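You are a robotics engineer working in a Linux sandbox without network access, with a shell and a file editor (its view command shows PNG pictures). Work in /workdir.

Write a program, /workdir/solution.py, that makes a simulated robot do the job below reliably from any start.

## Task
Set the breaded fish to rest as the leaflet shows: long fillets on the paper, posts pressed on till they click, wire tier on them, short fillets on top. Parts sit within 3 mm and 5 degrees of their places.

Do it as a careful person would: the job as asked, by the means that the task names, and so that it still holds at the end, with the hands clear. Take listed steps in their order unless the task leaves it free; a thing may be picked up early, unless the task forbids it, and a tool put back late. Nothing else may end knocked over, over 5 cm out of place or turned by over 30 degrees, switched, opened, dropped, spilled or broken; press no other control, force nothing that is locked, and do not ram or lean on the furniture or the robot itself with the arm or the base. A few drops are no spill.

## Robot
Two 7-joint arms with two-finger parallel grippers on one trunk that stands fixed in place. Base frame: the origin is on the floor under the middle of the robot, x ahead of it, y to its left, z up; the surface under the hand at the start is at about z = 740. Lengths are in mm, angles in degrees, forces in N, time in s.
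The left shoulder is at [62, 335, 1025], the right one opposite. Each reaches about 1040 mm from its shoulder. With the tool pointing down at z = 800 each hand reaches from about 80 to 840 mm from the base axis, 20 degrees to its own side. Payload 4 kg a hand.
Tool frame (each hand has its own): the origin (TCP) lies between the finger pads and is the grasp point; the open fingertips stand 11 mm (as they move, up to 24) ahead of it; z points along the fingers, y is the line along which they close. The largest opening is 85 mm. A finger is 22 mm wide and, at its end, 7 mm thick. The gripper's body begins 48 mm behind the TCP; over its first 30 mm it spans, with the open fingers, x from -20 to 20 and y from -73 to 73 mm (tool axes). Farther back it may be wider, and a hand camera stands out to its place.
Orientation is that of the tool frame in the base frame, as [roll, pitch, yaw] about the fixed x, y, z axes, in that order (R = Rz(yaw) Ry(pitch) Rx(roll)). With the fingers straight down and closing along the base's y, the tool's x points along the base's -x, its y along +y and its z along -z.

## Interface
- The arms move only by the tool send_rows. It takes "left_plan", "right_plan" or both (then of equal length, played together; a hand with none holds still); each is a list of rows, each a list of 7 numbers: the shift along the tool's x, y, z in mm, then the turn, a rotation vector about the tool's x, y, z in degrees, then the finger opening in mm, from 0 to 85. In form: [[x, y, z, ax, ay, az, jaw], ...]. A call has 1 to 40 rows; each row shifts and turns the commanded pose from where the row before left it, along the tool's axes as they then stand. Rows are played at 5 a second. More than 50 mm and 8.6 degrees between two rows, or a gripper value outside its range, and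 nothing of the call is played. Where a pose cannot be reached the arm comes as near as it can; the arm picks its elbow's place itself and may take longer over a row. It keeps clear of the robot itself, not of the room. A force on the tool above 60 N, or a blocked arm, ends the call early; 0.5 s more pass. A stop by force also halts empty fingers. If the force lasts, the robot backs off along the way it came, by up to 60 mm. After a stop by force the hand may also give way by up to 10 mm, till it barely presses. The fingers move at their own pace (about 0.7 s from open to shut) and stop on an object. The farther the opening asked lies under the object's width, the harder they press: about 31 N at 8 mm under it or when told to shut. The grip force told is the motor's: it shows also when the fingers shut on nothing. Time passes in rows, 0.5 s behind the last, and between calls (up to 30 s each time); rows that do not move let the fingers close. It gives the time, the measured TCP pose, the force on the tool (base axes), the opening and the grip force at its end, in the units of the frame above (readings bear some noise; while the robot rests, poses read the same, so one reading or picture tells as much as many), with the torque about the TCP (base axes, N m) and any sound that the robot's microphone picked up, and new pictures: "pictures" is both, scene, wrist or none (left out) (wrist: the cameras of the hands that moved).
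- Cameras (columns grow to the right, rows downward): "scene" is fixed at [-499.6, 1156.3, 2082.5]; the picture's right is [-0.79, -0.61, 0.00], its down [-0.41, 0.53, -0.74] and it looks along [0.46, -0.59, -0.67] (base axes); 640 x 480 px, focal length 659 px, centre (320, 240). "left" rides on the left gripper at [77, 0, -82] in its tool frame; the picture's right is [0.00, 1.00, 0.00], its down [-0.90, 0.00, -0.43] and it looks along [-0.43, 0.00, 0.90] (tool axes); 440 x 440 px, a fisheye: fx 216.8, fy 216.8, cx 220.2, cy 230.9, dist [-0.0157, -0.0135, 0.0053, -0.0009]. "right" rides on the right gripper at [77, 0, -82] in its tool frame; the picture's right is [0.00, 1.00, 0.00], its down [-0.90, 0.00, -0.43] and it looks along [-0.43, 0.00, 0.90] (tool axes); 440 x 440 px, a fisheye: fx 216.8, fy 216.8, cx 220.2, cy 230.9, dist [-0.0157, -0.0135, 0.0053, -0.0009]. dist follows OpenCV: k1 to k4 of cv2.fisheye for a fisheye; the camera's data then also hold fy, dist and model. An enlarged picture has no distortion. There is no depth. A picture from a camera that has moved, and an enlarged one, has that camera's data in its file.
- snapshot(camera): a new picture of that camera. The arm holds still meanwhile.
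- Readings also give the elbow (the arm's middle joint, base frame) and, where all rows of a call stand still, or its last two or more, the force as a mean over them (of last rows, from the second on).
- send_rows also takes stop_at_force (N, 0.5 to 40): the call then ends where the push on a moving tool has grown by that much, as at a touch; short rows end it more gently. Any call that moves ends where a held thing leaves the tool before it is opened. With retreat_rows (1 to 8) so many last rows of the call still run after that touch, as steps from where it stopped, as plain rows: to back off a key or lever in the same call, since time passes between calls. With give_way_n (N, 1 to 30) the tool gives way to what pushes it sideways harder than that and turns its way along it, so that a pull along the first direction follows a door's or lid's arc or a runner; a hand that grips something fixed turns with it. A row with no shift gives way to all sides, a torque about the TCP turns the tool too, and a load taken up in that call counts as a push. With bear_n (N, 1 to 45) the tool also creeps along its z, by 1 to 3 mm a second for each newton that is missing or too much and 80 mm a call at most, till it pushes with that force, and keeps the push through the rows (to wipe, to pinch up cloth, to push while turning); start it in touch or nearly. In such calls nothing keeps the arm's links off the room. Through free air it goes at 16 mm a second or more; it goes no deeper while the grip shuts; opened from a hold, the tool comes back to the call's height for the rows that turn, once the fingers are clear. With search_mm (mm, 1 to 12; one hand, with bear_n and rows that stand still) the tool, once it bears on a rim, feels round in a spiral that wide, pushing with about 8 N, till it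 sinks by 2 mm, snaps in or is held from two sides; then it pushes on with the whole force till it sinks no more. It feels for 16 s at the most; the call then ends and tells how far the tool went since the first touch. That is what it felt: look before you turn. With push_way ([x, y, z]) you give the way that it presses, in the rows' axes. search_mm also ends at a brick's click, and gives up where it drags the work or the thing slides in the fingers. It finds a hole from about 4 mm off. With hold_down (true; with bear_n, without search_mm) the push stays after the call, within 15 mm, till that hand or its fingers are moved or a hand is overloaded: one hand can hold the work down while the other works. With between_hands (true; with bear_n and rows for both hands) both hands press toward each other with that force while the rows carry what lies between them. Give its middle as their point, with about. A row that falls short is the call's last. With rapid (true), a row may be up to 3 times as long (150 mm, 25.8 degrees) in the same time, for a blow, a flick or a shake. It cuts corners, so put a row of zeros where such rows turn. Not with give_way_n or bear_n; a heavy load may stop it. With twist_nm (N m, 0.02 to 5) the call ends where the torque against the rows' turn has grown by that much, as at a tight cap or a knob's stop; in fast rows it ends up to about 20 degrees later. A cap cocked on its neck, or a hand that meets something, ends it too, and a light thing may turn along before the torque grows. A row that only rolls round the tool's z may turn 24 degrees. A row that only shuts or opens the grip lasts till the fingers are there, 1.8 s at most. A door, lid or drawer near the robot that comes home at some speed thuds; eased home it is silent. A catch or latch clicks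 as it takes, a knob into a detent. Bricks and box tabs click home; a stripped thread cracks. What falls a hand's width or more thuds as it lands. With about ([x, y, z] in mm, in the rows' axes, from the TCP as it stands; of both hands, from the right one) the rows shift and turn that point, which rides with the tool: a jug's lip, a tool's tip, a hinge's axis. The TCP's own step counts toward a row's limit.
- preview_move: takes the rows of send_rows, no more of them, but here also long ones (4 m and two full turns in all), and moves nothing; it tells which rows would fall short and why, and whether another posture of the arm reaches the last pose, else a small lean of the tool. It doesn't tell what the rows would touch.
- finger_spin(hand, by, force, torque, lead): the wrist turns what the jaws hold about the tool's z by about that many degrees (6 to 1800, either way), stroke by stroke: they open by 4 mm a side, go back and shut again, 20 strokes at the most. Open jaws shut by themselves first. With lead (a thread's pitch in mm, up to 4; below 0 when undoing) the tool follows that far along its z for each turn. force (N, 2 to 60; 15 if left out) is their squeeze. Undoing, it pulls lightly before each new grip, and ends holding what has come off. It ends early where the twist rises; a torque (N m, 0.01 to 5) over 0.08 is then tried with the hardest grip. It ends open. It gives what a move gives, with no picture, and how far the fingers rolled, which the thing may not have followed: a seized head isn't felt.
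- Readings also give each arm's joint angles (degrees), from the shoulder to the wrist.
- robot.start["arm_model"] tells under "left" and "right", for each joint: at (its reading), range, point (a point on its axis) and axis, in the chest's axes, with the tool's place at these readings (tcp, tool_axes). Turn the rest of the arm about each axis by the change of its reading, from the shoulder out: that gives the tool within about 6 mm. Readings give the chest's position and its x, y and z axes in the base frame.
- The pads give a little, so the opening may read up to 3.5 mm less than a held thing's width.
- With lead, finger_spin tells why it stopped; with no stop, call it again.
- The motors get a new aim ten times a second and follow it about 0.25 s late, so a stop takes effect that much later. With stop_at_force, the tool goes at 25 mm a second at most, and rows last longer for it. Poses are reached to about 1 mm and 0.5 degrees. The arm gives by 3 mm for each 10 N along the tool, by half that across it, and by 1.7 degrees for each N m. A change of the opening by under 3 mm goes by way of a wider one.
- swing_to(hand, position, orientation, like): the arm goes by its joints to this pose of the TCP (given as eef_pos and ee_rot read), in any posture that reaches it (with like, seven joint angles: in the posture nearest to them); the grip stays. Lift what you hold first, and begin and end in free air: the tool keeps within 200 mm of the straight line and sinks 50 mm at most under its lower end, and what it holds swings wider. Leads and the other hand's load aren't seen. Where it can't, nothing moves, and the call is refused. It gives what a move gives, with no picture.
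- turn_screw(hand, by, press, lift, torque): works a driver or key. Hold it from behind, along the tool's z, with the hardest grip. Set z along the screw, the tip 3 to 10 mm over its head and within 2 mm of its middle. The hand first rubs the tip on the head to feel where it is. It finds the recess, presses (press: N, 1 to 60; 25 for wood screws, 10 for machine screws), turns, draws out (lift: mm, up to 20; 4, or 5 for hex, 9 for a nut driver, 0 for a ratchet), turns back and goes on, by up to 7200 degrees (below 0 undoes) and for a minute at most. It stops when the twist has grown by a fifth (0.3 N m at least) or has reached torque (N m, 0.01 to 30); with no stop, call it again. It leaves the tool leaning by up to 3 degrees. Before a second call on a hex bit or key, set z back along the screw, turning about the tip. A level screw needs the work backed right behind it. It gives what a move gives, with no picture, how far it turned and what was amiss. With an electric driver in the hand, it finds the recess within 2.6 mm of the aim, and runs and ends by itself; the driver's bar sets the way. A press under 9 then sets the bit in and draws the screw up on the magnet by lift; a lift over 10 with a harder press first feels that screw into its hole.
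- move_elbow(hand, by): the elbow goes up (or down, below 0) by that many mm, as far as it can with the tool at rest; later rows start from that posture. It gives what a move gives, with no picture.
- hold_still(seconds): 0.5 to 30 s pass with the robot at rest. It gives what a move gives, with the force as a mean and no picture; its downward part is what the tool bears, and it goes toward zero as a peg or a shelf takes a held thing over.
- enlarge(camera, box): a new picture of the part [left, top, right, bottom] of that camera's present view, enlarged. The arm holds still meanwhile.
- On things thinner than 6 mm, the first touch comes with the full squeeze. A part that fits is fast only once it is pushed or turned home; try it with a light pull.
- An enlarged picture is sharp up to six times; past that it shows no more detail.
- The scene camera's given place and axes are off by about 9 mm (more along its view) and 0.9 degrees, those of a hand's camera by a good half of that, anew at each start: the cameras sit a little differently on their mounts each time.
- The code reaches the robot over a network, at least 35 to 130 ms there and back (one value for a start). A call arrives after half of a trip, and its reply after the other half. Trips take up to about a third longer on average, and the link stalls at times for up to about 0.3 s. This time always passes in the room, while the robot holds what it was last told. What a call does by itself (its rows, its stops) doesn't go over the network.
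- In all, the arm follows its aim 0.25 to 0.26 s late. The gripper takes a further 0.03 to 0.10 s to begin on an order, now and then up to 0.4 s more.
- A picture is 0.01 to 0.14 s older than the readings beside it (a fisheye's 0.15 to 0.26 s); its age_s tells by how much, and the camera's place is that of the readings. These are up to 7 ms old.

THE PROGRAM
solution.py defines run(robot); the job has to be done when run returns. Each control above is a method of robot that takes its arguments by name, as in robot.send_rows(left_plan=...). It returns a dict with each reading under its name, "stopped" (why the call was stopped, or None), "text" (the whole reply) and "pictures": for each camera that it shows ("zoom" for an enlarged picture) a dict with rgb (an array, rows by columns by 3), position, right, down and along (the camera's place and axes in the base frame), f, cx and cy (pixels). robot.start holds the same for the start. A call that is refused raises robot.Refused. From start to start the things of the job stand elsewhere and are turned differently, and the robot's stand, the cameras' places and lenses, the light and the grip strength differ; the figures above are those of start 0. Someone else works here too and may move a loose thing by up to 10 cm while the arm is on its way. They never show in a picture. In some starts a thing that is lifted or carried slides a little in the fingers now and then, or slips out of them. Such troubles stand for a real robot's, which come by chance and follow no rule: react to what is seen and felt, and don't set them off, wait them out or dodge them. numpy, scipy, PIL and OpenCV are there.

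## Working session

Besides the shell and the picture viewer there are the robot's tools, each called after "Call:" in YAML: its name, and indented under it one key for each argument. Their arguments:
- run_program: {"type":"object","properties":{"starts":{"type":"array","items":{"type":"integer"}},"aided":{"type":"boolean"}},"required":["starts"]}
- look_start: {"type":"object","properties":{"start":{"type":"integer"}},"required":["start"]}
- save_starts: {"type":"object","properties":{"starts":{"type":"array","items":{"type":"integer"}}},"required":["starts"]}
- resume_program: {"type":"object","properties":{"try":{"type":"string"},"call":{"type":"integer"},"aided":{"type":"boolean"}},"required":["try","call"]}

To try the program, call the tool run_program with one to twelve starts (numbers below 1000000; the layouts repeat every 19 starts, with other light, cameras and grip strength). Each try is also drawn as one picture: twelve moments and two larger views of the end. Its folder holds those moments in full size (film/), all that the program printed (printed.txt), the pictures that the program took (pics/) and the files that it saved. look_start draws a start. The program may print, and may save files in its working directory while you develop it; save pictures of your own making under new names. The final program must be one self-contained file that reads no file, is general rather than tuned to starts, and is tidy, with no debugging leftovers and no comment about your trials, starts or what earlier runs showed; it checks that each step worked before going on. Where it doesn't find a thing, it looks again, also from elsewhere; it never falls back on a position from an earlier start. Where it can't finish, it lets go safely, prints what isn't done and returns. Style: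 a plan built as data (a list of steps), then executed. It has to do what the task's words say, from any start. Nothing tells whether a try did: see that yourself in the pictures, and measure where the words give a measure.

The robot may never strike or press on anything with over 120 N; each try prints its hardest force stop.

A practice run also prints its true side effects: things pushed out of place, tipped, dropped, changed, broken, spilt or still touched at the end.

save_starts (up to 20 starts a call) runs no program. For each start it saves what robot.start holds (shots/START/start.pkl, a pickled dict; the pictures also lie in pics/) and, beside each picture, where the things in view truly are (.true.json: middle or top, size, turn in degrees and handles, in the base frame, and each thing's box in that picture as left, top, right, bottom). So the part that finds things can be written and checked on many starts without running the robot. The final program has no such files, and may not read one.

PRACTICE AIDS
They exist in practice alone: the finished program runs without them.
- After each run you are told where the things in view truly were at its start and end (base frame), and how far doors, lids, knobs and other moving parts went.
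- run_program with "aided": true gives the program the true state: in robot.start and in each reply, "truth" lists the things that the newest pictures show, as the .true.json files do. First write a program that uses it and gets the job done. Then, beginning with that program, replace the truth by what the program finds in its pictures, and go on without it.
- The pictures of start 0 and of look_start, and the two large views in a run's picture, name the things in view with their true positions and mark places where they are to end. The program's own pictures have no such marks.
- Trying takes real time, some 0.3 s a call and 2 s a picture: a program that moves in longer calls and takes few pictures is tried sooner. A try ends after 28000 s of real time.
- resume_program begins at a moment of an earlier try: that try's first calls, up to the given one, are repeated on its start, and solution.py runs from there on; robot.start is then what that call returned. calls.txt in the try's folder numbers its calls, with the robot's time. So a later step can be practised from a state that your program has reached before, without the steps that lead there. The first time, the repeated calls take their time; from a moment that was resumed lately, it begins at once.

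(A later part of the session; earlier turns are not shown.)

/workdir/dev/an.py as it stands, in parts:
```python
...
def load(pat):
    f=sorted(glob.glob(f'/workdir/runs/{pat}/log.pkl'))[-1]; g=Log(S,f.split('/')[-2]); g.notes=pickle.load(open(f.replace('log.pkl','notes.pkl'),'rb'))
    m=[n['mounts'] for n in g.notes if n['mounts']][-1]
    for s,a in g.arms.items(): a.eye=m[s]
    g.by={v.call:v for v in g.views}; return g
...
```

Call:
run_program:
  starts: [57,58,59,65,74,51]
  aided: true

```text
start 57: the program ran to its end; ended at 864 s after 436 calls; force stops 0; side effects: none; picture: runs/014_start57/film.png
truly, at the start (base frame, mm): lined resting pan middle [465.0, 55.0, 750.0], turned -90.0 degrees; upper wire tier middle [440.0, 467.0, 769.0], turned 79.0 degrees; long breaded fillet middle [526.0, -198.0, 762.0], turned -87.0 degrees; long breaded fillet middle [518.0, -266.0, 762.0], turned 88.0 degrees; long breaded fillet middle [549.0, -483.0, 750.0], turned 77.0 degrees; long breaded fillet middle [506.0, -366.0, 762.0], turned 91.0 degrees; short breaded fillet middle [298.0, -116.0, 750.0], turned -64.0 degrees; short breaded fillet middle [371.0, -266.0, 762.0], turned 88.0 degrees; short breaded fillet middle [379.0, -334.0, 762.0], turned -92.0 degrees; short breaded fillet middle [355.0, -422.0, 762.0], turned 103.0 degrees; rack post middle [264.0, 334.0, 776.0], turned -131.0 degrees; rack post middle [282.0, -51.0, 776.0], turned 117.0 degrees; rack post middle [333.0, 161.0, 776.0], turned -170.0 degrees; rack post middle [611.0, 199.0, 776.0], turned -102.0 degrees; black dredging tray middle [460.0, -300.0, 756.0], turned -90.0 degrees; white drying board middle [465.0, 384.0, 750.0], turned -87.0 degrees
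truly, at the end (base frame, mm): lined resting pan middle [465.0, 55.0, 750.0], turned -90.0 degrees; upper wire tier middle [465.0, 56.0, 824.0], turned 90.0 degrees; long breaded fillet middle [464.0, 26.0, 757.0], turned -90.0 degrees; long breaded fillet middle [466.0, 146.0, 757.0], turned -91.0 degrees; long breaded fillet middle [465.0, -34.0, 757.0], turned -91.0 degrees; long breaded fillet middle [466.0, 85.0, 757.0], turned -91.0 degrees; short breaded fillet middle [467.0, -36.0, 819.0], turned -91.0 degrees; short breaded fillet middle [466.0, 145.0, 819.0], turned -91.0 degrees; short breaded fillet middle [464.0, 85.0, 819.0], turned -90.0 degrees; short breaded fillet middle [466.0, 25.0, 819.0], turned -91.0 degrees; rack post middle [382.0, -85.0, 783.0], turned 168.0 degrees; rack post middle [548.0, -85.0, 783.0], turned 88.0 degrees; rack post middle [382.0, 195.0, 783.0], turned -169.0 degrees; rack post middle [548.0, 195.0, 783.0], turned -103.0 degrees; black dredging tray middle [460.0, -300.0, 756.0], turned -90.0 degrees; white drying board middle [465.0, 384.0, 750.0], turned -87.0 degrees
The fish is set to rest.
calls 437 pics 115 t 864.1 cpu 36

start 58: the program ran to its end; ended at 941 s after 425 calls; force stops 0; side effects: none; picture: runs/014_start58/film.png
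truly, at the start (base frame, mm): lined resting pan middle [615.0, 155.0, 750.0], turned -90.0 degrees; upper wire tier middle [646.0, 574.0, 769.0], turned 16.0 degrees; long breaded fillet middle [690.0, -84.0, 762.0], turned 76.0 degrees; long breaded fillet middle [668.0, -166.0, 762.0], turned 88.0 degrees; long breaded fillet middle [676.0, -234.0, 762.0], turned -92.0 degrees; long breaded fillet middle [668.0, -302.0, 762.0], turned 93.0 degrees; short breaded fillet middle [451.0, 3.0, 750.0], turned 135.0 degrees; short breaded fillet middle [521.0, -166.0, 762.0], turned 88.0 degrees; short breaded fillet middle [529.0, -234.0, 762.0], turned -92.0 degrees; short breaded fillet middle [521.0, -302.0, 762.0], turned 93.0 degrees; rack post middle [440.0, 153.0, 776.0], turned 116.0 degrees; rack post middle [531.0, 391.0, 784.0], turned -17.0 degrees; rack post middle [454.0, 379.0, 784.0], turned -51.0 degrees; rack post middle [780.0, 216.0, 776.0], turned 157.0 degrees; black dredging tray middle [610.0, -200.0, 756.0], turned -90.0 degrees; white drying board middle [607.0, 483.0, 750.0], turned -89.0 degrees
truly, at the end (base frame, mm): lined resting pan middle [615.0, 155.0, 750.0], turned -90.0 degrees; upper wire tier middle [614.0, 155.0, 824.0], turned -90.0 degrees; long breaded fillet middle [615.0, 184.0, 757.0], turned -90.0 degrees; long breaded fillet middle [614.0, 245.0, 757.0], turned -91.0 degrees; long breaded fillet middle [615.0, 67.0, 757.0], turned -90.0 degrees; long breaded fillet middle [612.0, 125.0, 757.0], turned -91.0 degrees; short breaded fillet middle [451.0, 3.0, 750.0], turned 135.0 degrees; short breaded fillet middle [614.0, 244.0, 819.0], turned -90.0 degrees; short breaded fillet middle [529.0, -234.0, 762.0],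 turned -92.0 degrees; short breaded fillet middle [521.0, -302.0, 762.0], turned 93.0 degrees; rack post middle [532.0, 15.0, 783.0], turned 104.0 degrees; rack post middle [698.0, 295.0, 783.0], turned -32.0 degrees; rack post middle [532.0, 295.0, 783.0], turned -67.0 degrees; rack post middle [698.0, 15.0, 783.0], turned 142.0 degrees; white drying board middle [607.0, 483.0, 750.0], turned -89.0 degrees; black dredging tray middle [610.0, -200.0, 756.0], turned -90.0 degrees
lay short fillet 1 on the tier: the right arm was stopped: stopped in row 4 (right hand): the arm was blocked (upper arm on something outside); the commanded pose is now the measured one
lay short fillet 1 on the tier: the right arm was stopped: stopped in row 4 (right hand): the arm was blocked; the commanded pose is now the measured one
lay short fillet 1 on the tier: the right arm was stopped: stopped in row 3 (right hand): the arm was blocked; the commanded pose is now the measured one
lay short fillet 1 on the tier: the right arm was stopped: stopped in row 4 (right hand): the arm was blocked; the commanded pose is now the measured one
lay short fillet 1 on the tier: the right arm was stopped: stopped in row 4 (right hand): the arm was blocked (upper arm on something outside); the commanded pose is now the measured one
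lay short fillet 1 on the tier: the right arm was stopped: stopped in row 5 (right hand): the arm was blocked; the commanded pose is now the measured one
lay short fillet 1 on the tier: the left arm was stopped: stopped in row 36 (left hand): the held thing left the tool; the commanded pose is now the measured one
Not done: lay short fillet 1 on the tier, and the 5 steps after it.
calls 426 pics 131 t 940.8 cpu 99

start 59: the program ran to its end; ended at 1060 s after 543 calls; force stops 0; side effects: none; picture: runs/014_start59/film.png
truly, at the start (base frame, mm): lined resting pan middle [515.0, 55.0, 750.0], turned -90.0 degrees; upper wire tier middle [486.0, 516.0, 769.0], turned 49.0 degrees; long breaded fillet middle [576.0, -198.0, 762.0], turned -87.0 degrees; long breaded fillet middle [568.0, -266.0, 762.0], turned 88.0 degrees; long breaded fillet middle [455.0, -487.0, 750.0], turned 75.0 degrees; long breaded fillet middle [642.0, -376.0, 762.0], turned 16.0 degrees; short breaded fillet middle [429.0, -198.0, 762.0], turned -87.0 degrees; short breaded fillet middle [656.0, -82.0, 750.0], turned -177.0 degrees; short breaded fillet middle [429.0, -334.0, 762.0], turned -92.0 degrees; short breaded fillet middle [421.0, -402.0, 762.0], turned 93.0 degrees; rack post middle [695.0, 238.0, 776.0], turned -159.0 degrees; rack post middle [684.0, 121.0, 776.0], turned 80.0 degrees; rack post middle [384.0, 84.0, 776.0], turned -14.0 degrees; rack post middle [327.0, 214.0, 776.0], turned -168.0 degrees; black dredging tray middle [510.0, -300.0, 756.0], turned -90.0 degrees; resting stand leaflet middle [848.0, -14.0, 873.0], turned -100.0 degrees
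truly, at the end (base frame, mm): lined resting pan middle [515.0, 55.0, 750.0], turned -90.0 degrees; upper wire tier middle [514.0, 56.0, 824.0], turned 90.0 degrees; long breaded fillet middle [514.0, 146.0, 757.0], turned -90.0 degrees; long breaded fillet middle [516.0, 85.0, 757.0], turned -90.0 degrees; long breaded fillet middle [516.0, -34.0, 757.0], turned -91.0 degrees; long breaded fillet middle [515.0, 25.0, 757.0], turned -91.0 degrees; short breaded fillet middle [515.0, 146.0, 819.0], turned -91.0 degrees; short breaded fillet middle [516.0, -35.0, 819.0], turned -91.0 degrees; short breaded fillet middle [514.0, 86.0, 819.0], turned -90.0 degrees; short breaded fillet middle [516.0, 25.0, 819.0], turned -92.0 degrees; rack post middle [598.0, 195.0, 783.0], turned -159.0 degrees; rack post middle [598.0, -85.0, 783.0], turned 65.0 degrees; rack post middle [432.0, -85.0, 783.0], turned -29.0 degrees; rack post middle [432.0, 195.0, 783.0], turned 177.0 degrees; black dredging tray middle [510.0, -300.0, 756.0], turned -90.0 degrees; white drying board middle [505.0, 390.0, 750.0], turned -90.0 degrees
The fish is set to rest.
calls 544 pics 153 t 1060.3 cpu 70

start 65: the program ran to its end; ended at 940 s after 456 calls; force stops 0; side effects: none; picture: runs/014_start65/film.png
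truly, at the start (base frame, mm): lined resting pan middle [642.0, 151.0, 750.0], turned -88.0 degrees; upper wire tier middle [562.0, 615.0, 769.0], turned -178.0 degrees; long breaded fillet middle [676.0, -98.0, 762.0], turned -87.0 degrees; long breaded fillet middle [648.0, -175.0, 762.0], turned 87.0 degrees; long breaded fillet middle [641.0, -290.0, 762.0], turned -86.0 degrees; long breaded fillet middle [682.0, -396.0, 750.0], turned 116.0 degrees; short breaded fillet middle [419.0, -60.0, 750.0], turned 3.0 degrees; short breaded fillet middle [437.0, 127.0, 750.0], turned -171.0 degrees; short breaded fillet middle [512.0, -181.0, 762.0], turned -118.0 degrees; short breaded fillet middle [531.0, -396.0, 750.0], turned -145.0 degrees; rack post middle [426.0, 279.0, 776.0], turned 159.0 degrees; rack post middle [459.0, 217.0, 776.0], turned -101.0 degrees; rack post middle [725.0, 387.0, 784.0], turned -62.0 degrees; rack post middle [435.0, 322.0, 776.0], turned -170.0 degrees; black dredging tray middle [610.0, -200.0, 756.0], turned -90.0 degrees; white drying board middle [605.0, 490.0, 750.0], turned -90.0 degrees
truly, at the end (base frame, mm): lined resting pan middle [642.0, 151.0, 750.0], turned -88.0 degrees; upper wire tier middle [643.0, 151.0, 824.0], turned 92.0 degrees; long breaded fillet middle [640.0, 242.0, 757.0], turned -89.0 degrees; long breaded fillet middle [643.0, 121.0, 757.0], turned -89.0 degrees; long breaded fillet middle [642.0, 181.0, 757.0], turned -89.0 degrees; long breaded fillet middle [646.0, 62.0, 757.0], turned -89.0 degrees; short breaded fillet middle [646.0, 60.0, 819.0], turned -89.0 degrees; short breaded fillet middle [643.0, 181.0, 819.0], turned -89.0 degrees; short breaded fillet middle [641.0, 241.0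, 819.0], turned -88.0 degrees; short breaded fillet middle [645.0, 120.0, 819.0], turned -89.0 degrees; rack post middle [730.0, 14.0, 783.0], turned 116.0 degrees; rack post middle [555.0, 288.0, 783.0], turned -85.0 degrees; rack post middle [721.0, 294.0, 783.0], turned -75.0 degrees; rack post middle [564.0, 8.0, 783.0], turned 162.0 degrees; white drying board middle [605.0, 490.0, 750.0], turned -90.0 degrees; black dredging tray middle [608.0, -189.0, 756.0], turned -86.0 degrees
lay short fillet 3 on the tier: a short fillet slipped out of the fingers
The fish is set to rest.
calls 457 pics 130 t 940.2 cpu 83

start 74: the program ran to its end; ended at 1970 s after 767 calls; force stops 0; side effects: none; picture: runs/014_start74/film.png
truly, at the start (base frame, mm): lined resting pan middle [566.0, 53.0, 750.0], turned -92.0 degrees; upper wire tier middle [614.0, 483.0, 769.0], turned -30.0 degrees; long breaded fillet middle [645.0, -203.0, 762.0], turned -89.0 degrees; long breaded fillet middle [618.0, -266.0, 762.0], turned 88.0 degrees; long breaded fillet middle [626.0, -334.0, 762.0], turned -92.0 degrees; long breaded fillet middle [679.0, -480.0, 750.0], turned -93.0 degrees; short breaded fillet middle [479.0, -198.0, 762.0], turned -87.0 degrees; short breaded fillet middle [471.0, -266.0, 762.0], turned 88.0 degrees; short breaded fillet middle [369.0, -259.0, 750.0], turned -170.0 degrees; short breaded fillet middle [489.0, -419.0, 762.0], turned 109.0 degrees; rack post middle [383.0, 59.0, 776.0], turned -120.0 degrees; rack post middle [735.0, 222.0, 776.0], turned 13.0 degrees; rack post middle [722.0, -13.0, 776.0], turned -47.0 degrees; rack post middle [529.0, 227.0, 762.0], turned -20.0 degrees; black dredging tray middle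 [560.0, -300.0, 756.0], turned -90.0 degrees
truly, at the end (base frame, mm): lined resting pan middle [566.0, 55.0, 750.0], turned -92.0 degrees; upper wire tier middle [614.0, 483.0, 769.0], turned -30.0 degrees; long breaded fillet middle [564.0, 25.0, 757.0], turned -93.0 degrees; long breaded fillet middle [567.0, 85.0, 757.0], turned -93.0 degrees; long breaded fillet middle [568.0, 144.0, 757.0], turned -93.0 degrees; long breaded fillet middle [561.0, -35.0, 755.0], turned 86.0 degrees; short breaded fillet middle [478.0, -147.0, 762.0], turned -91.0 degrees; short breaded fillet middle [469.0, -219.0, 762.0], turned 86.0 degrees; short breaded fillet middle [369.0, -259.0, 750.0], turned -170.0 degrees; short breaded fillet middle [479.0, -366.0, 762.0], turned 111.0 degrees; rack post middle [488.0, 198.0, 783.0], turned -122.0 degrees; rack post middle [654.0, 191.0, 783.0], turned 11.0 degrees; rack post middle [643.0, -89.0, 783.0], turned -19.0 degrees; rack post middle [530.0, 228.0, 763.0], turned -18.0 degrees; black dredging tray middle [563.0, -269.0, 756.0], turned -93.0 degrees; white drying board middle [564.0, 405.0, 750.0], turned -85.0 degrees
lay long fillet 2 on the paper: a long fillet slipped out of the fingers
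lay long fillet 2 on the paper: a long fillet slipped out of the fingers
press post 4 on till it clicks: the hands cannot get at a post
press post 4 on till it clicks: the hands cannot get at a post
press post 4 on till it clicks: the hands cannot get at a post
press post 4 on till it clicks: the hands cannot get at a post
press post 4 on till it clicks: the hands cannot get at a post
press post 4 on till it clicks: the hands cannot get at a post
press post 4 on till it clicks: not found: post
press post 4 on till it clicks: the hands cannot get at a post
Not done: press post 4 on till it clicks, and the 8 steps after it.
calls 768 pics 302 t 1970.2 cpu 391

start 51: the program ran to its end; ended at 664 s after 347 calls; force stops 0; side effects: none; picture: runs/014_start51/film.png
truly, at the start (base frame, mm): lined resting pan middle [458.0, 140.0, 750.0], turned -180.0 degrees; upper wire tier middle [577.0, 554.0, 769.0], turned 146.0 degrees; long breaded fillet middle [576.0, -148.0, 762.0], turned -87.0 degrees; long breaded fillet middle [615.0, -36.0, 750.0], turned -100.0 degrees; long breaded fillet middle [576.0, -284.0, 762.0], turned -92.0 degrees; long breaded fillet middle [568.0, -352.0, 762.0], turned 93.0 degrees; short breaded fillet middle [429.0, -148.0, 762.0], turned -87.0 degrees; short breaded fillet middle [421.0, -216.0, 762.0], turned 88.0 degrees; short breaded fillet middle [429.0, -284.0, 762.0], turned -92.0 degrees; short breaded fillet middle [410.0, -359.0, 762.0], turned -125.0 degrees; rack post middle [535.0, 288.0, 776.0], turned -126.0 degrees; rack post middle [663.0, 225.0, 776.0], turned -175.0 degrees; rack post middle [376.0, 358.0, 784.0], turned 1.0 degrees; rack post middle [655.0, 287.0, 776.0], turned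 -53.0 degrees; black dredging tray middle [510.0, -250.0, 756.0], turned -90.0 degrees; white drying board middle [526.0, 459.0, 750.0], turned -89.0 degrees
truly, at the end (base frame, mm): lined resting pan middle [458.0, 140.0, 750.0], turned -180.0 degrees; upper wire tier middle [458.0, 138.0, 824.0], turned -180.0 degrees; long breaded fillet middle [489.0, 140.0, 757.0], turned 180.0 degrees; long breaded fillet middle [369.0, 139.0, 757.0], turned 180.0 degrees; long breaded fillet middle [549.0, 141.0, 757.0], turned 180.0 degrees; long breaded fillet middle [430.0, 139.0, 757.0], turned 179.0 degrees; short breaded fillet middle [429.0, 139.0, 819.0], turned 180.0 degrees; short breaded fillet middle [488.0, 140.0, 819.0], turned 180.0 degrees; short breaded fillet middle [369.0, 139.0, 819.0], turned 179.0 degrees; rack post middle [318.0, 222.0, 783.0], turned -141.0 degrees; rack post middle [599.0, 57.0, 783.0], turned 170.0 degrees; rack post middle [319.0, 56.0, 783.0], turned -44.0 degrees; rack post middle [598.0, 223.0, 783.0], turned -52.0 degrees; white drying board middle [526.0, 459.0, 750.0], turned -89.0 degrees; black dredging tray middle [510.0, -250.0, 756.0], turned -90.0 degrees
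The fish is set to rest.
calls 348 pics 90 t 663.7 cpu 29
```

View /workdir/runs/014_start51/film.png

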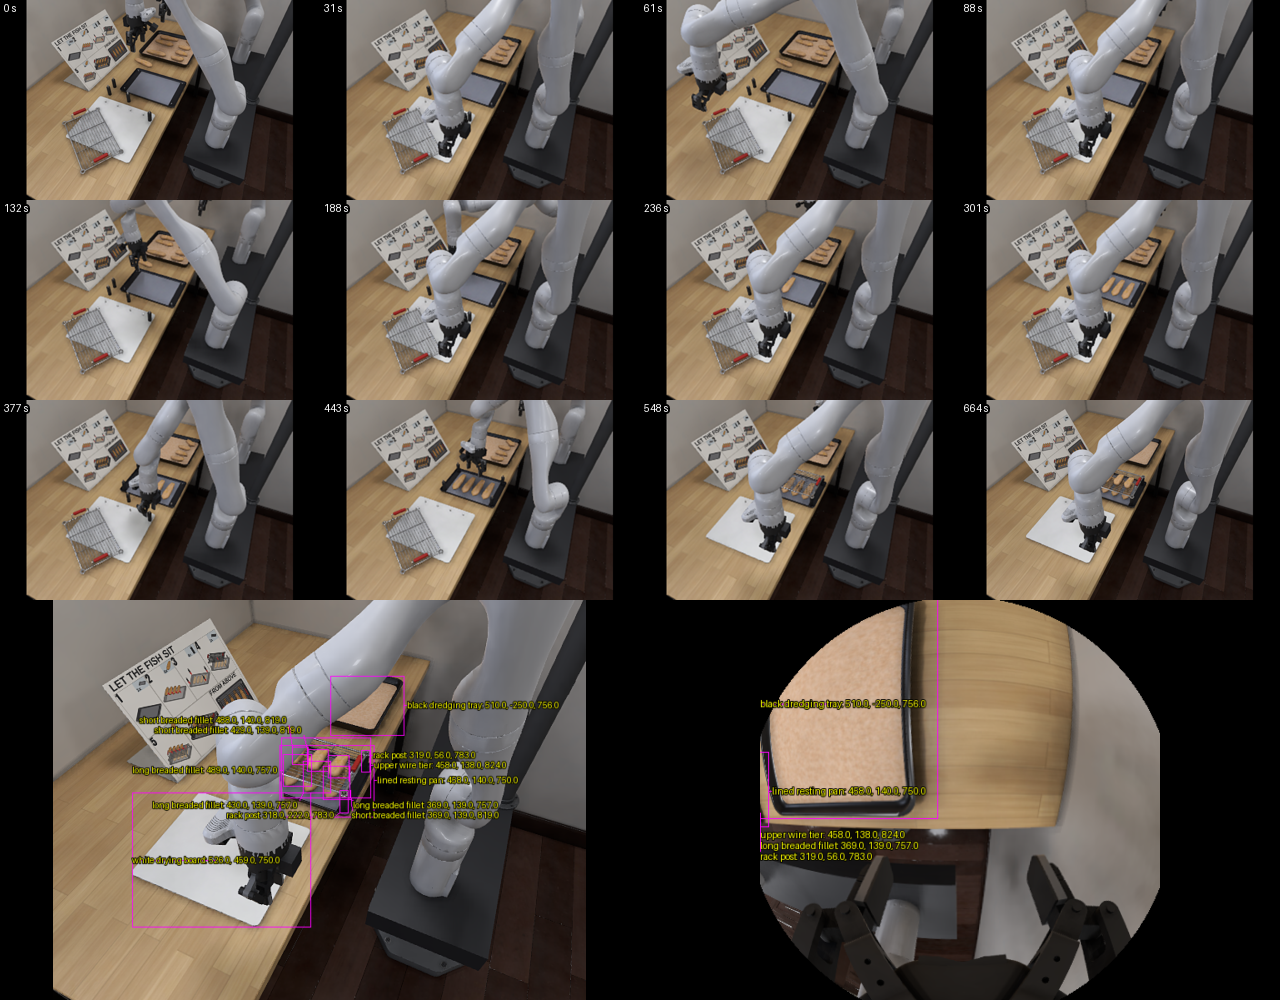

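```bash
cd /workdir/dev; export OMP_NUM_THREADS=1 OPENBLAS_NUM_THREADS=1; timeout 550 python3 -u show.py 014_start51 notes 0 1000 | cut -c1-200 | grep -v "let_go\| take \|side_views"
```

```text
5 t17 get_ready [] -> True
26  find_fixtures [] -> True
37  calibrate ['right', 5] -> True
37  calibrate_camera err [-0.6  0.   0.5] 0.4 calls (26, 37)
49  calibrate ['left', 9] -> True
49  calibrate_camera err [-0.5  0.1  0.5] 0.3 calls (37, 49)
49  take_stock [('pa', 458, 140), ('tr', 509, -249), ('le', 762, 107), ('ti', 577, 554), ('lo', 576, -284), ('lo', 577, -149), ('lo', 569, -352), ('lo', 615, -37), ('sh', 428, -148), ('sh', 409, -360)
49  find_parts [] -> True
49  choose long fillet at [ 576. -284.  752.] right jaw 58.0 lean 0 cost 0.0 
53  watch long fillet moved [-0.4 -0.2  0. ] 0.2 err [-0.5  0.2  0.5] 1.6 q 0.74 0.39
55  watch long fillet moved [ 0.1 -0.1  0. ] -0.5 err [-0.3  0.1  0.5] 1.1 q 0.79 0.21
62  see_load long fillet load [ 3.5  0.5 23.8] err [1.  0.7 0.4] 1.1 q 0.90 0.81
62  check_pan err [-0.5  0.3  0.5] 0.3 calls (62, 62) q 0.90 0.81
64  see_load long fillet load [ 3.6  0.4 23.8] err [0.5 1.  0.1] 1.0 q 0.91
72  watch long fillet moved [-0.2 -0.6  0. ] 0.2 err [-0.4  0.7 -0.5] 0.6 q 0.91 0.28
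72  lay_fillet ['long fillet', 0] -> True
72  choose long fillet at [ 577. -149.  752.] right jaw 58.0 lean 0 cost 0.0 
74  watch long fillet moved [-0.9 -1.5  0. ] 0.2 err [-0.3 -0.9  0.5] 1.7 q 0.73 0.37
76  watch long fillet moved [0.2 0.5 0. ] -0.6 err [-0.2 -0.5  0.5] 1.1 q 0.77 0.24
83  see_load long fillet load [ 3.9  0.6 24.8] err [-0.   1.2 -0.5] 0.8 q 0.90 0.81
83  check_pan err [-0.5  0.4  0.5] 0.4 calls (83, 83) q 0.90 0.81
85  see_load long fillet load [ 4.   0.6 24.8] err [ 0.   0.6 -0.2] 1.2 q 0.86
93  watch long fillet moved [0.3 0.  0. ] 0.1 err [ 0.4  0.4 -0.5] 1.3 q 0.91 0.33
93  lay_fillet ['long fillet', 1] -> True
93  choose long fillet at [ 569. -352.  752.] right jaw 58.0 lean 0 cost 0.0 
95  watch long fillet moved [ 1.1 -0.6  0. ] 0.6 err [ 1.  -1.2  0.5] 1.5 q 0.72 0.31
97  watch long fillet moved [-0.2  0.2  0. ] -0.1 err [ 0.8 -1.   0.5] 1.3 q 0.77 0.27
104  see_load long fillet load [-1.9 -0.5 26. ] err [ 0.7 -1.1  0.2] 1.5 q 0.60 0.83
104  check_pan err [-0.4  0.2  0.5] 0.4 calls (104, 104) q 0.60 0.83
106  see_load long fillet load [-1.8 -0.6 26. ] err [ 0.6 -1.1  0.2] 1.3 q 0.90
114  watch long fillet moved [-0.1  0.1  0. ] -0.1 err [ 1.  -0.7 -0.5] 1.2 q 0.91 0.33
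114  lay_fillet ['long fillet', 2] -> True
114  choose long fillet at [615. -37. 740.] right jaw 58.0 lean 0 cost 0.0 
116  watch long fillet moved [-0.4 -0.7  0. ] 0.4 err [ 0.3 -0.3  0.5] 0.9 q 0.72 0.33
118  watch long fillet moved [0.3 0.4 0. ] 0.0 err [0.6 0.2 0.5] 1.0 q 0.72 0.13
125  see_load long fillet load [-1.8 -0.7 25.4] err [ 0.1 -0.8 -0.6] 0.8 q 0.63 0.82
125  check_pan err [-0.6  0.1  0.5] 0.4 calls (125, 125) q 0.63 0.82
127  see_load long fillet load [-1.7 -0.8 25.4] err [ 0.8 -0.8 -0.7] 1.2 q 0.93
135  watch long fillet moved [0.3 0.6 0. ] 0.0 err [ 0.8 -0.6 -0.5] 0.7 q 0.91 0.30
135  lay_fillet ['long fillet', 3] -> True
135  make_room [] -> True
135  choose post at [664. 225. 740.] left jaw 48.0 lean 0 cost 1.8 
138  watch post moved [-0.4 -0.2  0. ] 0.0 err [ 0.2 -0.5  0. ]  q 0.74
140  watch post moved [-0.5 -0.3  0. ] 0.0 err [-0.3 -0.8  0. ]  q 0.80 0.75 0.75
147  see_load post load [ 0.7  0.6 49.7] err [-0.2 -0.5  0.4]  q 0.83 0.82
147  check_pan err [-0.4 -0.   0.5] 0.4 calls (147, 147) q 0.83 0.82
153 t330 push_home [] -> True
156 t335 press_post [0] -> True
156 t335 choose post at [655. 287. 743.] left jaw 48.0 lean 0 cost 0.8 
158  watch post moved [ 0.8 -1.1  0. ] 0.0 err [ 0.8 -1.5  3. ]  q 0.73
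160  watch post moved [ 0.1 -0.2  0. ] 0.0 err [ 1.  -1.8  3. ]  q 0.79 0.75 0.76
167  see_load post load [ 0.6  0.3 49.2] err [-0.3 -0.9 -0. ]  q 0.81 0.81
167  check_pan err [-0.3  0.   0.5] 0.3 calls (167, 167) q 0.81 0.81
173 t364 push_home [] -> True
176 t369 press_post [1] -> True
176 t369 choose post at [376. 358. 748.] left jaw 48.0 lean 0 cost 3.1 
178  watch post moved [ 0.  -0.6  0. ] 0.0 err [ 0.4 -0.1  0. ]  q 0.75
180  watch post moved [0.3 0.2 0. ] 0.0 err [0.7 0.1 0. ]  q 0.80 0.77 0.77
187  see_load post load [ 0.   0.4 47.7] err [ 0.1 -0.6 -0.3]  q 0.83 0.83
187  check_pan err [ 0.9 -0.   0.5] 0.3 calls (187, 187) q 0.83 0.83
193 t398 push_home [] -> True
196 t403 press_post [2] -> True
196 t403 choose post at [535. 287. 740.] left jaw 48.0 lean 0 cost 2.3 
199  watch post moved [ 0.5 -0.4  0. ] 0.0 err [ 0.5 -0.9  0. ]  q 0.73
201  watch post moved [-0.1  0.2  0. ] 0.0 err [ 0.4 -0.8  0. ]  q 0.80 0.76 0.76
208  see_load post load [ 1.1  0.5 47.2] err [-0.3 -0.3 -0.4]  q 0.78 0.82
208  check_pan err [0.9 0.2 0.5] 0.3 calls (208, 208) q 0.78 0.82
214 t434 push_home [] -> True
217 t439 press_post [3] -> True
221  check_pan err [-0.3  0.1  0.5] 0.3 calls (221, 221) q 0.83 0.89 0.41
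221  lay_fillet ['long fillet', 0] -> True
221  lay_fillet ['long fillet', 1] -> True
221  lay_fillet ['long fillet', 2] -> True
221  lay_fillet ['long fillet', 3] -> True
221  check_fillets ['long fillet'] -> True
221  choose tier at [577. 554. 748.] left jaw 40.0 lean 0 cost -8.3 
223  watch tier moved [-0.6  0.   0. ] 0.1 err [-0.9 -0.1  0.5] 0.1 q 0.78
225  watch tier moved [0.1 0.2 0. ] 0.1 err [-0.8  0.1  0.5] 0.2 q 0.86 0.80
237  see_load tier load [  -1.2 -139.5   52.1] err [ 0.6 -0.2  0.8] -0.0 tilt 1/2 q 0.70
240  see_load tier load [  -0.5 -137.9   54.1] err [-0.8 -0.3 -0.9] -0.5 q 0.69
248  seat_tier [] -> True
248  choose short fillet at [ 428. -148.  752.] right jaw 58.0 lean 0 cost 0.0 
253  watch short fillet moved [-0.8 -0.3  0. ] 0.1 err [-0.8 -0.8  0.5] -0.7 q 0.73 0.23
255  watch short fillet moved [0.7 0.  0. ] 0.4 err [-0.1 -0.8  0.5] -0.3 q 0.78 0.07
262  see_load short fillet load [-2.5 -0.5 24.6] err [ 0.7 -1.4  0.1] 0.6 q 0.57 0.69
262  check_pan err [-0.3  0.2  0.5] 0.4 calls (262, 262) q 0.57 0.69
264  see_load short fillet load [-2.4 -0.2 24.6] err [ 0.6 -1.6  0.3] 0.9 q 0.77
272  watch short fillet moved [0.1 0.6 0. ] 0.4 err [ 0.6 -0.  -2.5] 0.9 q 0.86 0.52
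272  lay_fillet ['short fillet', 0] -> True
272  choose short fillet at [ 429. -285.  752.] right jaw 58.0 lean 0 cost 0.0 
274  watch short fillet moved [-1.5  0.3  0. ] 2.4 err [-0.9  0.2  0.5] 2.8 q 0.71 0.31
276  watch short fillet moved [ 0.2 -0.   0. ] -0.8 err [-0.7  0.1  0.5] 2.0 q 0.77 0.18
284  see_load short fillet load [ 3.7  0.4 26.5] err [0.1 0.4 0.3] 1.2 tilt 1/0 q 0.75 0.71
284  check_pan err [-0.2  0.2  0.5] 0.4 calls (284, 284) q 0.75 0.71
286  see_load short fillet load [ 3.9  0.3 26.5] err [ 0.1  0.9 -0.2] 1.4 q 0.75
294  watch short fillet moved [ 0.2 -0.9  0. ] 0.0 err [-0.4 -0.9 -2.5] 0.4 q 0.85 0.41
294  lay_fillet ['short fillet', 1] -> True
294  choose short fillet at [ 422. -216.  752.] right jaw 58.0 lean 0 cost 0.0 
296  watch short fillet moved [ 0.1 -0.4  0. ] 1.0 err [ 0.3 -1.6  0.5] 0.6 q 0.70 0.21
298  watch short fillet moved [0.1 0.4 0. ] 0.1 err [ 0.3 -1.2  0.5] 0.7 q 0.77 0.24
305  see_load short fillet load [-1.4 -0.1 24.8] err [ 0.2 -1.1  0. ] 0.9 q 0.64 0.68
305  check_pan err [-0.1  0.1  0.5] 0.5 calls (305, 305) q 0.64 0.68
307  see_load short fillet load [-1.4 -0.1 24.8] err [-0.4 -0.6  0.6] 1.4 q 0.86
315  watch short fillet moved [0.5 0.4 0. ] -0.0 err [ 1.  -1.2 -2.5] 0.7 q 0.88 0.45
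315  lay_fillet ['short fillet', 2] -> True
315  choose short fillet at [ 409. -360.  752.] right jaw 58.0 lean 0 cost 1.0 
318  watch short fillet moved [-1.2 -1.3  0. ] -0.3 err [-0.4 -1.6  0.5] 1.8 q 0.71 0.40
320  watch short fillet moved [-0.   0.5  0. ] -1.3 err [-0.4 -1.2  0.5] 0.5 q 0.80 0.28
327  see_load short fillet load [-3.9 -0.8 25. ] err [ 0.9 -1.2  1. ] -0.1 q 0.56 0.74
327  check_pan err [-0.2 -0.1  0.5] 0.5 calls (327, 327) q 0.56 0.74
329  see_load short fillet load [-3.7 -0.6 25. ] err [ 0.3 -1.6  0.5] 1.5 q 0.78
337  watch short fillet moved [0.1 0.9 0. ] 0.2 err [ 0.4 -0.  -2.5] 1.7 q 0.85 0.31
337  lay_fillet ['short fillet', 3] -> True
345  check_pan err [-0.2 -0.1  0.5] 0.5 calls (341, 345) q 0.39 0.39 0.53
345  lay_fillet ['short fillet', 0] -> True
345  lay_fillet ['short fillet', 1] -> True
345  lay_fillet ['short fillet', 2] -> True
345  lay_fillet ['short fillet', 3] -> True
345  check_fillets ['short fillet'] -> True
347 t664 hands_clear [] -> True
```

View /workdir/runs/014_start58/film.png

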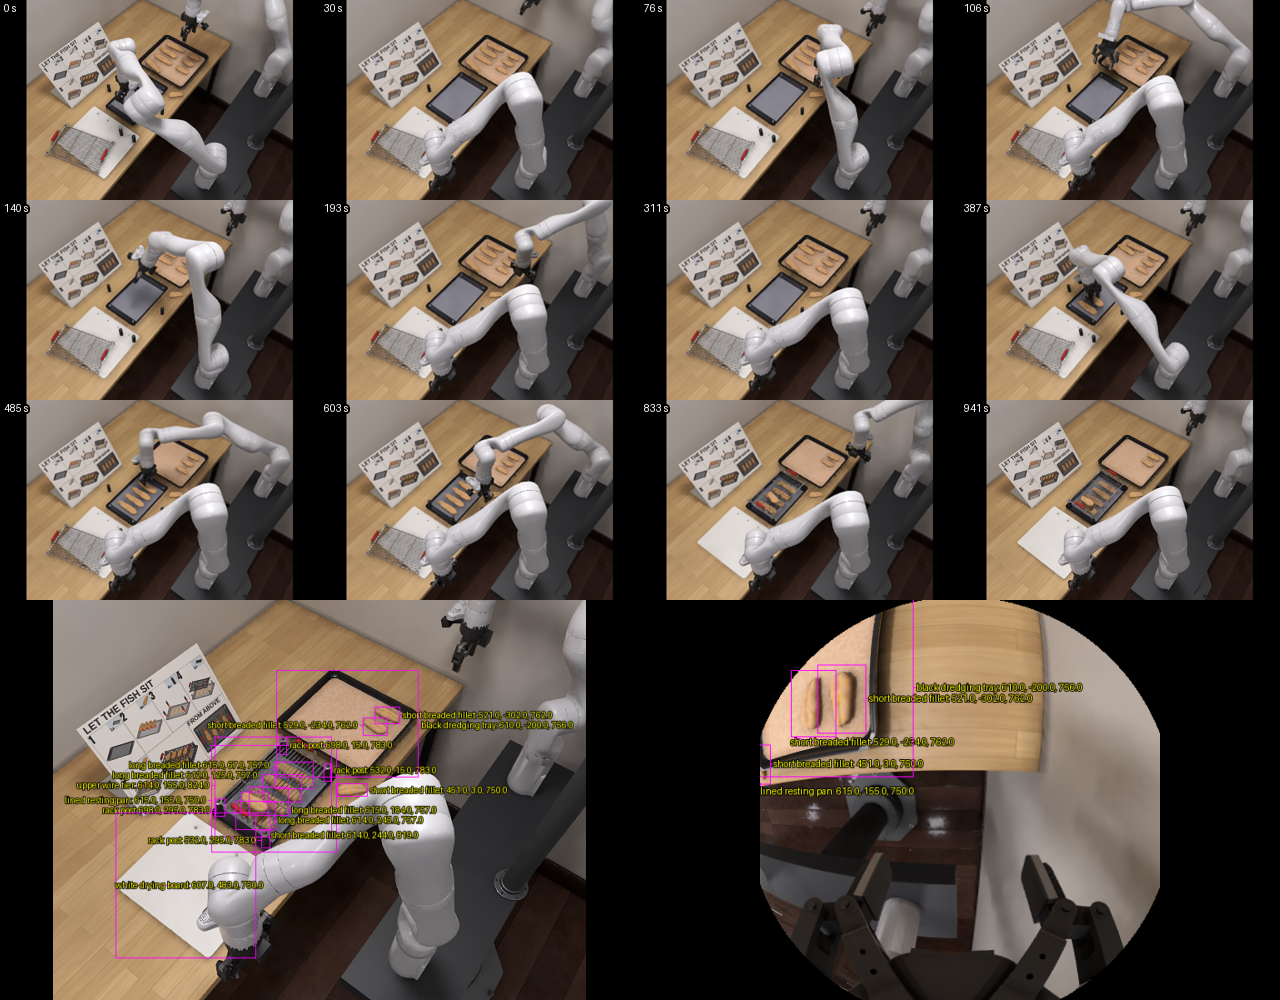

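```bash
cd /workdir/dev; export OMP_NUM_THREADS=1 OPENBLAS_NUM_THREADS=1; timeout 550 python3 -u show.py 014_start58 notes 0 1000 | cut -c1-170 | grep -v "let_go\| take \|side_views\|watch\|see_load\|check_pan\|push_home"
```

```text
4 t17 get_ready [] -> True
26  find_fixtures [] -> True
37  calibrate ['right', 5] -> True
37  calibrate_camera err [-0.3 -0.2  0.5] -0.1 calls (26, 37)
48  calibrate ['left', 9] -> True
48  calibrate_camera err [-0.3 -0.6  0.5] 0.1 calls (37, 48)
48  take_stock [('pa', 614, 155), ('tr', 608, -198), ('le', 859, 225), ('ti', 645, 574), ('lo', 675, -234), ('lo', 667, -302), ('lo', 690, -86), ('lo', 668, -163), ('sh',
93  take_stock [('pa', 614, 155), ('tr', 609, -198), ('le', 859, 225), ('ti', 646, 574), ('lo', 675, -234), ('lo', 667, -300), ('lo', 667, -166), ('lo', 690, -84), ('sh',
93  find_parts [] -> True
93  choose long fillet at [ 675. -234.  752.] right jaw 58.0 lean 26 cost 5.3 
103  lay_fillet ['long fillet', 0] -> False
103  choose long fillet at [ 667. -166.  752.] left jaw 58.0 lean 26 cost 4.3 
127  lay_fillet ['long fillet', 0] -> True
127  choose long fillet at [690. -84. 752.] left jaw 47.0 lean 14 cost 6.7 
149  lay_fillet ['long fillet', 1] -> True
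149  choose long fillet at [ 667. -300.  752.] right jaw 47.0 lean 14 cost 10.3 
176  lay_fillet ['long fillet', 2] -> True
176  choose long fillet at [ 703. -247.  752.] right jaw 58.0 lean 0 cost 0.0 
197  lay_fillet ['long fillet', 3] -> True
197  make_room [] -> True
197  choose post at [531. 390. 748.] left jaw 48.0 lean 0 cost 1.9 
218 t525 press_post [0] -> True
218 t525 choose post at [454. 379. 748.] left jaw 48.0 lean 0 cost 1.1 
238 t559 press_post [1] -> True
238 t559 choose post at [779. 216. 740.] left jaw 48.0 lean 12 cost 4.2 
259 t593 press_post [2] -> True
259 t593 choose post at [439. 153. 740.] right jaw 48.0 lean 0 cost 1.7 
280 t633 press_post [3] -> True
284  lay_fillet ['long fillet', 0] -> True
284  lay_fillet ['long fillet', 1] -> True
284  lay_fillet ['long fillet', 2] -> True
284  lay_fillet ['long fillet', 3] -> True
284  check_fillets ['long fillet'] -> True
284  choose tier at [646. 574. 747.] left jaw 40.0 lean 0 cost -4.7 
312  seat_tier [] -> True
312  choose short fillet at [ 522. -165.  752.] left jaw 58.0 lean 0 cost 0.0 
313 t692 lay_fillet ['short fillet', 0] -> raised Trouble('the right arm was stopped: stopped in row 4 (right hand): the arm was blocked (upper arm on something outside);
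313 t692 recover [] -> 
313 t692 choose short fillet at [ 522. -165.  752.] left jaw 58.0 lean 0 cost 0.0 
314 t694 lay_fillet ['short fillet', 0] -> raised Trouble('the right arm was stopped: stopped in row 4 (right hand): the arm was blocked; the commanded pose is now the me
314 t694 recover [] -> 
314 t694 choose short fillet at [ 522. -165.  752.] left jaw 58.0 lean 0 cost 0.0 
315 t696 lay_fillet ['short fillet', 0] -> raised Trouble('the right arm was stopped: stopped in row 3 (right hand): the arm was blocked; the commanded pose is now the me
315 t696 recover [] -> 
315 t696 choose short fillet at [ 522. -165.  752.] left jaw 58.0 lean 0 cost 0.0 
316 t698 lay_fillet ['short fillet', 0] -> raised Trouble('the right arm was stopped: stopped in row 4 (right hand): the arm was blocked; the commanded pose is now the me
316 t698 recover [] -> 
316 t698 choose short fillet at [ 522. -165.  752.] left jaw 58.0 lean 0 cost 0.0 
317 t700 lay_fillet ['short fillet', 0] -> raised Trouble('the right arm was stopped: stopped in row 4 (right hand): the arm was blocked (upper arm on something outside);
317 t700 recover [] -> 
317 t700 choose short fillet at [ 522. -165.  752.] left jaw 58.0 lean 0 cost 0.0 
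318 t702 lay_fillet ['short fillet', 0] -> raised Trouble('the right arm was stopped: stopped in row 5 (right hand): the arm was blocked; the commanded pose is now the me
318 t702 recover [] -> 
318 t702 choose short fillet at [ 522. -165.  752.] left jaw 58.0 lean 0 cost 0.0 
330 t735 lay_fillet ['short fillet', 0] -> raised Trouble('the left arm was stopped: stopped in row 36 (left hand): the held thing left the tool; the commanded pose is no
330 t735 recover [] -> 
354  take_stock [('pa', 615, 155), ('tr', 608, -198), ('le', 859, 225), ('lo', 615, 243), ('lo', 615, 183), ('lo', 613, 125), ('lo', 615, 67), ('po', 698, 295), ('po', 53
402  take_stock [('pa', 615, 155), ('tr', 609, -198), ('le', 859, 224), ('lo', 615, 243), ('lo', 615, 183), ('lo', 613, 125), ('lo', 615, 67), ('po', 698, 295), ('po', 53
402  find_parts [] -> True
402  choose short fillet at [604. 206. 806.] left jaw 58.0 lean 0 cost 0.0 
423  lay_fillet ['short fillet', 0] -> False
425 t941 hands_clear [] -> True
```

```bash
cd /workdir/dev; export OMP_NUM_THREADS=1 OPENBLAS_NUM_THREADS=1; cat > t_e.py <<'E'
from show import *
g=load(sys.argv[1]); side=sys.argv[2]; lo,hi=map(int,sys.argv[3:5])
for i in range(lo,hi+1):
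    n,k,r,tag=g.L[i]
    if side+'_plan' in k or k.get('hand')==side:
        print(i,n[:6],len(k.get(side+'_plan',[])),np.round(r[side+'_eef_pos']),np.round(r[side+'_ee_rot']),'J',np.round(r[side+'_joint angles']),'E',np.round(r[side+'_elbow']),(r.get('stopped') or '')[-90:-45])
E
python3 t_e.py 014_start58 right 255 335; python3 show.py 014_start58 calls 312 332 | cut -c1-330
```

```text
261 send_r 19 [442. 153. 909.] [180.   0.  75.] J [ 42.  50. -22.  57.  18.  76.  13.] E [ 304. -117. 1296.] 
263 send_r 6 [439. 153. 837.] [-180.    0.   75.] J [ 42.  54. -21.  63.  19.  66.  12.] E [ 311. -107. 1273.] 
265 send_r 4 [440. 152. 828.] [-180.    0.   75.] J [ 42.  55. -21.  64.  19.  65.  12.] E [ 314. -106. 1267.] 
266 send_r 4 [440. 152. 821.] [-180.    0.   75.] J [ 42.  55. -21.  64.  19.  64.  12.] E [ 317. -104. 1267.] 
267 send_r 9 [440. 151. 787.] [-180.    0.   75.] J [ 42.  58. -20.  66.  20.  60.  11.] E [ 327.  -94. 1252.] 
268 send_r 1 [440. 151. 788.] [180.  -0.  75.] J [ 42.  57. -20.  66.  20.  60.  11.] E [ 323.  -97. 1257.] 
269 send_r 7 [438. 153. 812.] [180.  -0.  75.] J [ 42.  55. -20.  65.  19.  62.  11.] E [ 317. -102. 1264.] 
270 send_r 16 [597. 126. 890.] [180.   0.  60.] J [ 38.  69. -17.  18.  16.  94.  17.] E [ 369.  -94. 1180.] 
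272 send_r 15 [529.  13. 827.] [180.  -0.  60.] J [ 26.  50. -19.  74.  17.  59.  12.] E [ 352. -197. 1297.] 
273 send_r 3 [530.  13. 822.] [180.  -0.  60.] J [ 26.  51. -19.  74.  17.  58.  12.] E [ 353. -193. 1293.] 
274 send_r 3 [531.  13. 816.] [-180.   -0.   60.] J [ 26.  51. -19.  74.  18.  58.  12.] E [ 355. -190. 1290.] 
275 send_r 3 [530.  14. 814.] [180.   0.  60.] J [ 27.  51. -19.  74.  18.  58.  12.] E [ 354. -189. 1289.] 
276 send_r 7 [531.  14. 798.] [180.   0.  60.] J [ 27.  53. -18.  74.  18.  56.  12.] E [ 359. -184. 1281.]  as was asked; the commanded pose now lies on
277 send_r 4 [531.  14. 797.] [180.  -0.  60.] J [ 27.  53. -19.  74.  18.  56.  12.] E [ 361. -186. 1282.] 
278 send_r 1 [531.  14. 797.] [180.  -0.  60.] J [ 27.  53. -19.  74.  18.  56.  12.] E [ 363. -184. 1280.] 
279 send_r 8 [531.  15. 836.] [180.  -0.  60.] J [ 26.  50. -19.  72.  17.  60.  13.] E [ 350. -194. 1299.] 
280 send_r 3 [530.  13. 846.] [180.  -0.  60.] J [ 26.  49. -20.  72.  17.  62.  13.] E [ 345. -196. 1301.] 
281 send_r 10 [610. 149. 868.] [180. -10.  71.] J [ 33.  64. -23.  36.  16.  73.  26.] E [ 380. -130. 1213.] 
283 send_r 15 [576.  47. 872.] [-180.  -55.   71.] J [-16.  62. -57. 103.  15.   0.  50.] E [ 415. -441. 1223.] 
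285 send_r 33 [ 384. -469.  938.] [-180.   -0.    0.] J [-49.  16. -32. 112.  10.  54.  13.] E [ 134. -422. 1430.] 
286 move_e 0 [ 384. -469.  938.] [-180.   -0.    0.] J [-49.  16. -32. 112.  10.  54.  13.] E [ 134. -422. 1430.] 
297 send_r 21 [ 614.    9. 1012.] [180. -10.  92.] J [ 13.  54. -48.  40.  30.  90.  49.] E [ 388. -261. 1279.] 
299 send_r 15 [ 618. -105. 1022.] [-180.  -55.   92.] J [-32.  64. -76.  71.   9.  62.  74.] E [ 374. -540. 1216.] 
313 send_r 37 [ 604. -110. 1017.] [-175.  -53.   87.] J [-33.  62. -74.  73.   8.  62.  71.] E [ 364. -541. 1224.] m was blocked (upper arm on something outside
314 send_r 36 [ 592. -118. 1014.] [-170.  -50.   82.] J [-34.  60. -73.  75.   8.  62.  67.] E [ 356. -542. 1240.] ped in row 4 (right hand): the arm was blocke
315 send_r 35 [ 583. -124. 1011.] [-167.  -48.   78.] J [-34.  59. -72.  76.   7.  63.  65.] E [ 349. -537. 1247.] ped in row 3 (right hand): the arm was blocke
316 send_r 34 [ 569. -134. 1006.] [-163.  -45.   73.] J [-35.  57. -70.  78.   6.  64.  61.] E [ 339. -542. 1259.] ped in row 4 (right hand): the arm was blocke
317 send_r 32 [ 558. -144. 1003.] [-161.  -42.   70.] J [-36.  55. -69.  80.   6.  64.  58.] E [ 329. -537. 1272.] m was blocked (upper arm on something outside
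318 send_r 31 [ 541. -166.  997.] [-158.  -37.   64.] J [-38.  51. -67.  83.   5.  65.  54.] E [ 308. -537. 1292.] ped in row 5 (right hand): the arm was blocke
319 send_r 29 [ 384. -471.  941.] [-180.    0.   -0.] J [-54.  18. -38. 111.  13.  56.  10.] E [ 126. -434. 1425.] 
320 move_e 0 [ 384. -471.  941.] [-180.    0.    0.] J [-43.  15. -23. 112.   7.  55.  16.] E [ 132. -409. 1432.] 
332 send_r 35 [ 400. -463.  961.] [-180.    0. -160.] J [ -19.   13.    3.  108.   -1.   58. -138.] E [ 150. -365. 1437.] 
334 send_r 40 [ 578. -466. 1000.] [-180.  -15.    0.] J [-36.  26. -29.  87.  11.  56.   7.] E [ 203. -446. 1404.] 
335 send_r 1 [ 578. -466. 1000.] [-180.  -15.    0.] J [-36.  26. -29.  87.  11.  56.   7.] E [ 203. -446. 1404.] 
312 snapshot left
313 send r 37 {} [603.8, -110.0, 1017.3] [-174.8, -53.0, 87.2] F [-0.2, 0.4, 0.3] w 85.1 the right upper arm leant on something, up to 53 N hardest press of base, trunk or arm so far: 48 N stops so far: 1 stopped in row 4 (right hand): the arm was blocked (upper arm on something outside); the commanded pose is now the measured o
314 send r 36 {} [591.5, -118.0, 1013.9] [-170.1, -50.1, 81.7] F [0.3, -0.5, 0.5] w 84.7 the right upper arm leant on something, up to 41 N hardest press of base, trunk or arm so far: 48 N stops so far: 2 stopped in row 4 (right hand): the arm was blocked; the commanded pose is now the measured one
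315 send r 35 {} [583.2, -123.8, 1011.4] [-166.9, -48.2, 77.9] F [0.7, -0.7, 0.0] w 84.7 the right upper arm leant on something, up to 48 N hardest press of base, trunk or arm so far: 48 N stops so far: 3 stopped in row 3 (right hand): the arm was blocked; the commanded pose is now the measured one
316 send r 34 {} [568.8, -134.1, 1005.8] [-163.1, -44.8, 73.2] F [-0.6, 0.0, -0.5] w 85.2 the right upper arm leant on something, up to 51 N hardest press of base, trunk or arm so far: 48 N stops so far: 4 stopped in row 4 (right hand): the arm was blocked; the commanded pose is now the measured one
317 send r 32 {} [558.1, -144.2, 1003.3] [-161.0, -41.9, 69.7] F [-0.1, 1.1, 0.1] w 85.0 the right upper arm leant on something, up to 45 N hardest press of base, trunk or arm so far: 48 N stops so far: 5 stopped in row 4 (right hand): the arm was blocked (upper arm on something outside); the commanded pose is now the measured o
318 send r 31 {} [541.2, -165.8, 997.2] [-158.2, -36.6, 64.0] F [-0.5, 0.4, 0.0] w 85.2 the right upper arm leant on something, up to 40 N hardest press of base, trunk or arm so far: 48 N stops so far: 6 stopped in row 5 (right hand): the arm was blocked; the commanded pose is now the measured one
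319 send r 29 {} [384.0, -470.9, 941.1] [-179.8, 0.0, -0.1] F [0.1, 0.0, -0.5] w 85.2 the right upper arm leant on something, up to 34 N hardest press of base, trunk or arm so far: 48 N stops so far: 6
320 move r 0 {'hand': 'right', 'by': 300.0} [384.1, -470.8, 941.2] [-179.8, 0.0, 0.0] F [0.5, 0.1, 1.5] w 85.2 hardest press of base, trunk or arm so far: 48 N stops so far: 6
321 send l 30 {} [524.1, -165.8, 908.9] [-180.0, -0.2, 177.6] F [-0.3, -0.2, 0.2] w 57.9 hardest press of base, trunk or arm so far: 48 N stops so far: 6
322 snapshot left
323 send l 6 {} [522.4, -164.3, 826.3] [179.9, -0.3, 178.4] F [-0.3, 0.2, 0.6] w 57.9 hardest press of base, trunk or arm so far: 48 N stops so far: 6
324 snapshot left
325 send l 4 {} [524.0, -165.0, 815.8] [179.6, 0.1, 178.9] F [0.4, -0.2, -0.3] w 57.9 hardest press of base, trunk or arm so far: 48 N stops so far: 6
326 send l 3 {} [522.8, -166.9, 808.2] [-179.9, 0.1, 178.9] F [0.1, -0.2, -0.5] w 57.9 hardest press of base, trunk or arm so far: 48 N stops so far: 6
327 send l 8 {'stop_at_force': 5.0} [522.8, -165.0, 779.6] [-180.0, 0.1, 178.9] F [-0.9, -0.5, 0.5] w 57.9 hardest press of base, trunk or arm so far: 48 N stops so far: 6
328 send l 1 {} [522.7, -165.0, 779.5] [-180.0, 0.1, 178.9] F [0.1, -0.5, -0.1] w 39.2 hardest press of base, trunk or arm so far: 48 N stops so far: 6
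329 send l 7 {} [522.8, -164.8, 804.0] [-179.9, 0.1, 178.9] F [0.0, 0.5, -0.4] w 39.2 hardest press of base, trunk or arm so far: 48 N stops so far: 6
330 send l 36 {} [611.7, 244.0, 894.2] [-179.9, 0.0, 0.2] F [-0.6, 0.2, 0.2] w 23.1 hardest press of base, trunk or arm so far: 48 N stops so far: 6 stopped in row 36 (left hand): the held thing left the tool; the commanded pose is now the measured one
331 send l 16 {} [309.7, 587.7, 938.6] [-179.9, 0.0, 0.2] F [-0.2, -0.1, -0.3] w 23.1 hardest press of base, trunk or arm so far: 48 N stops so far: 6
332 send r 35 {} [399.5, -463.0, 961.2] [-179.8, 0.1, -160.1] F [0.0, 1.2, 0.2] w 85.2 hardest press of base, trunk or arm so far: 48 N stops so far: 6
```

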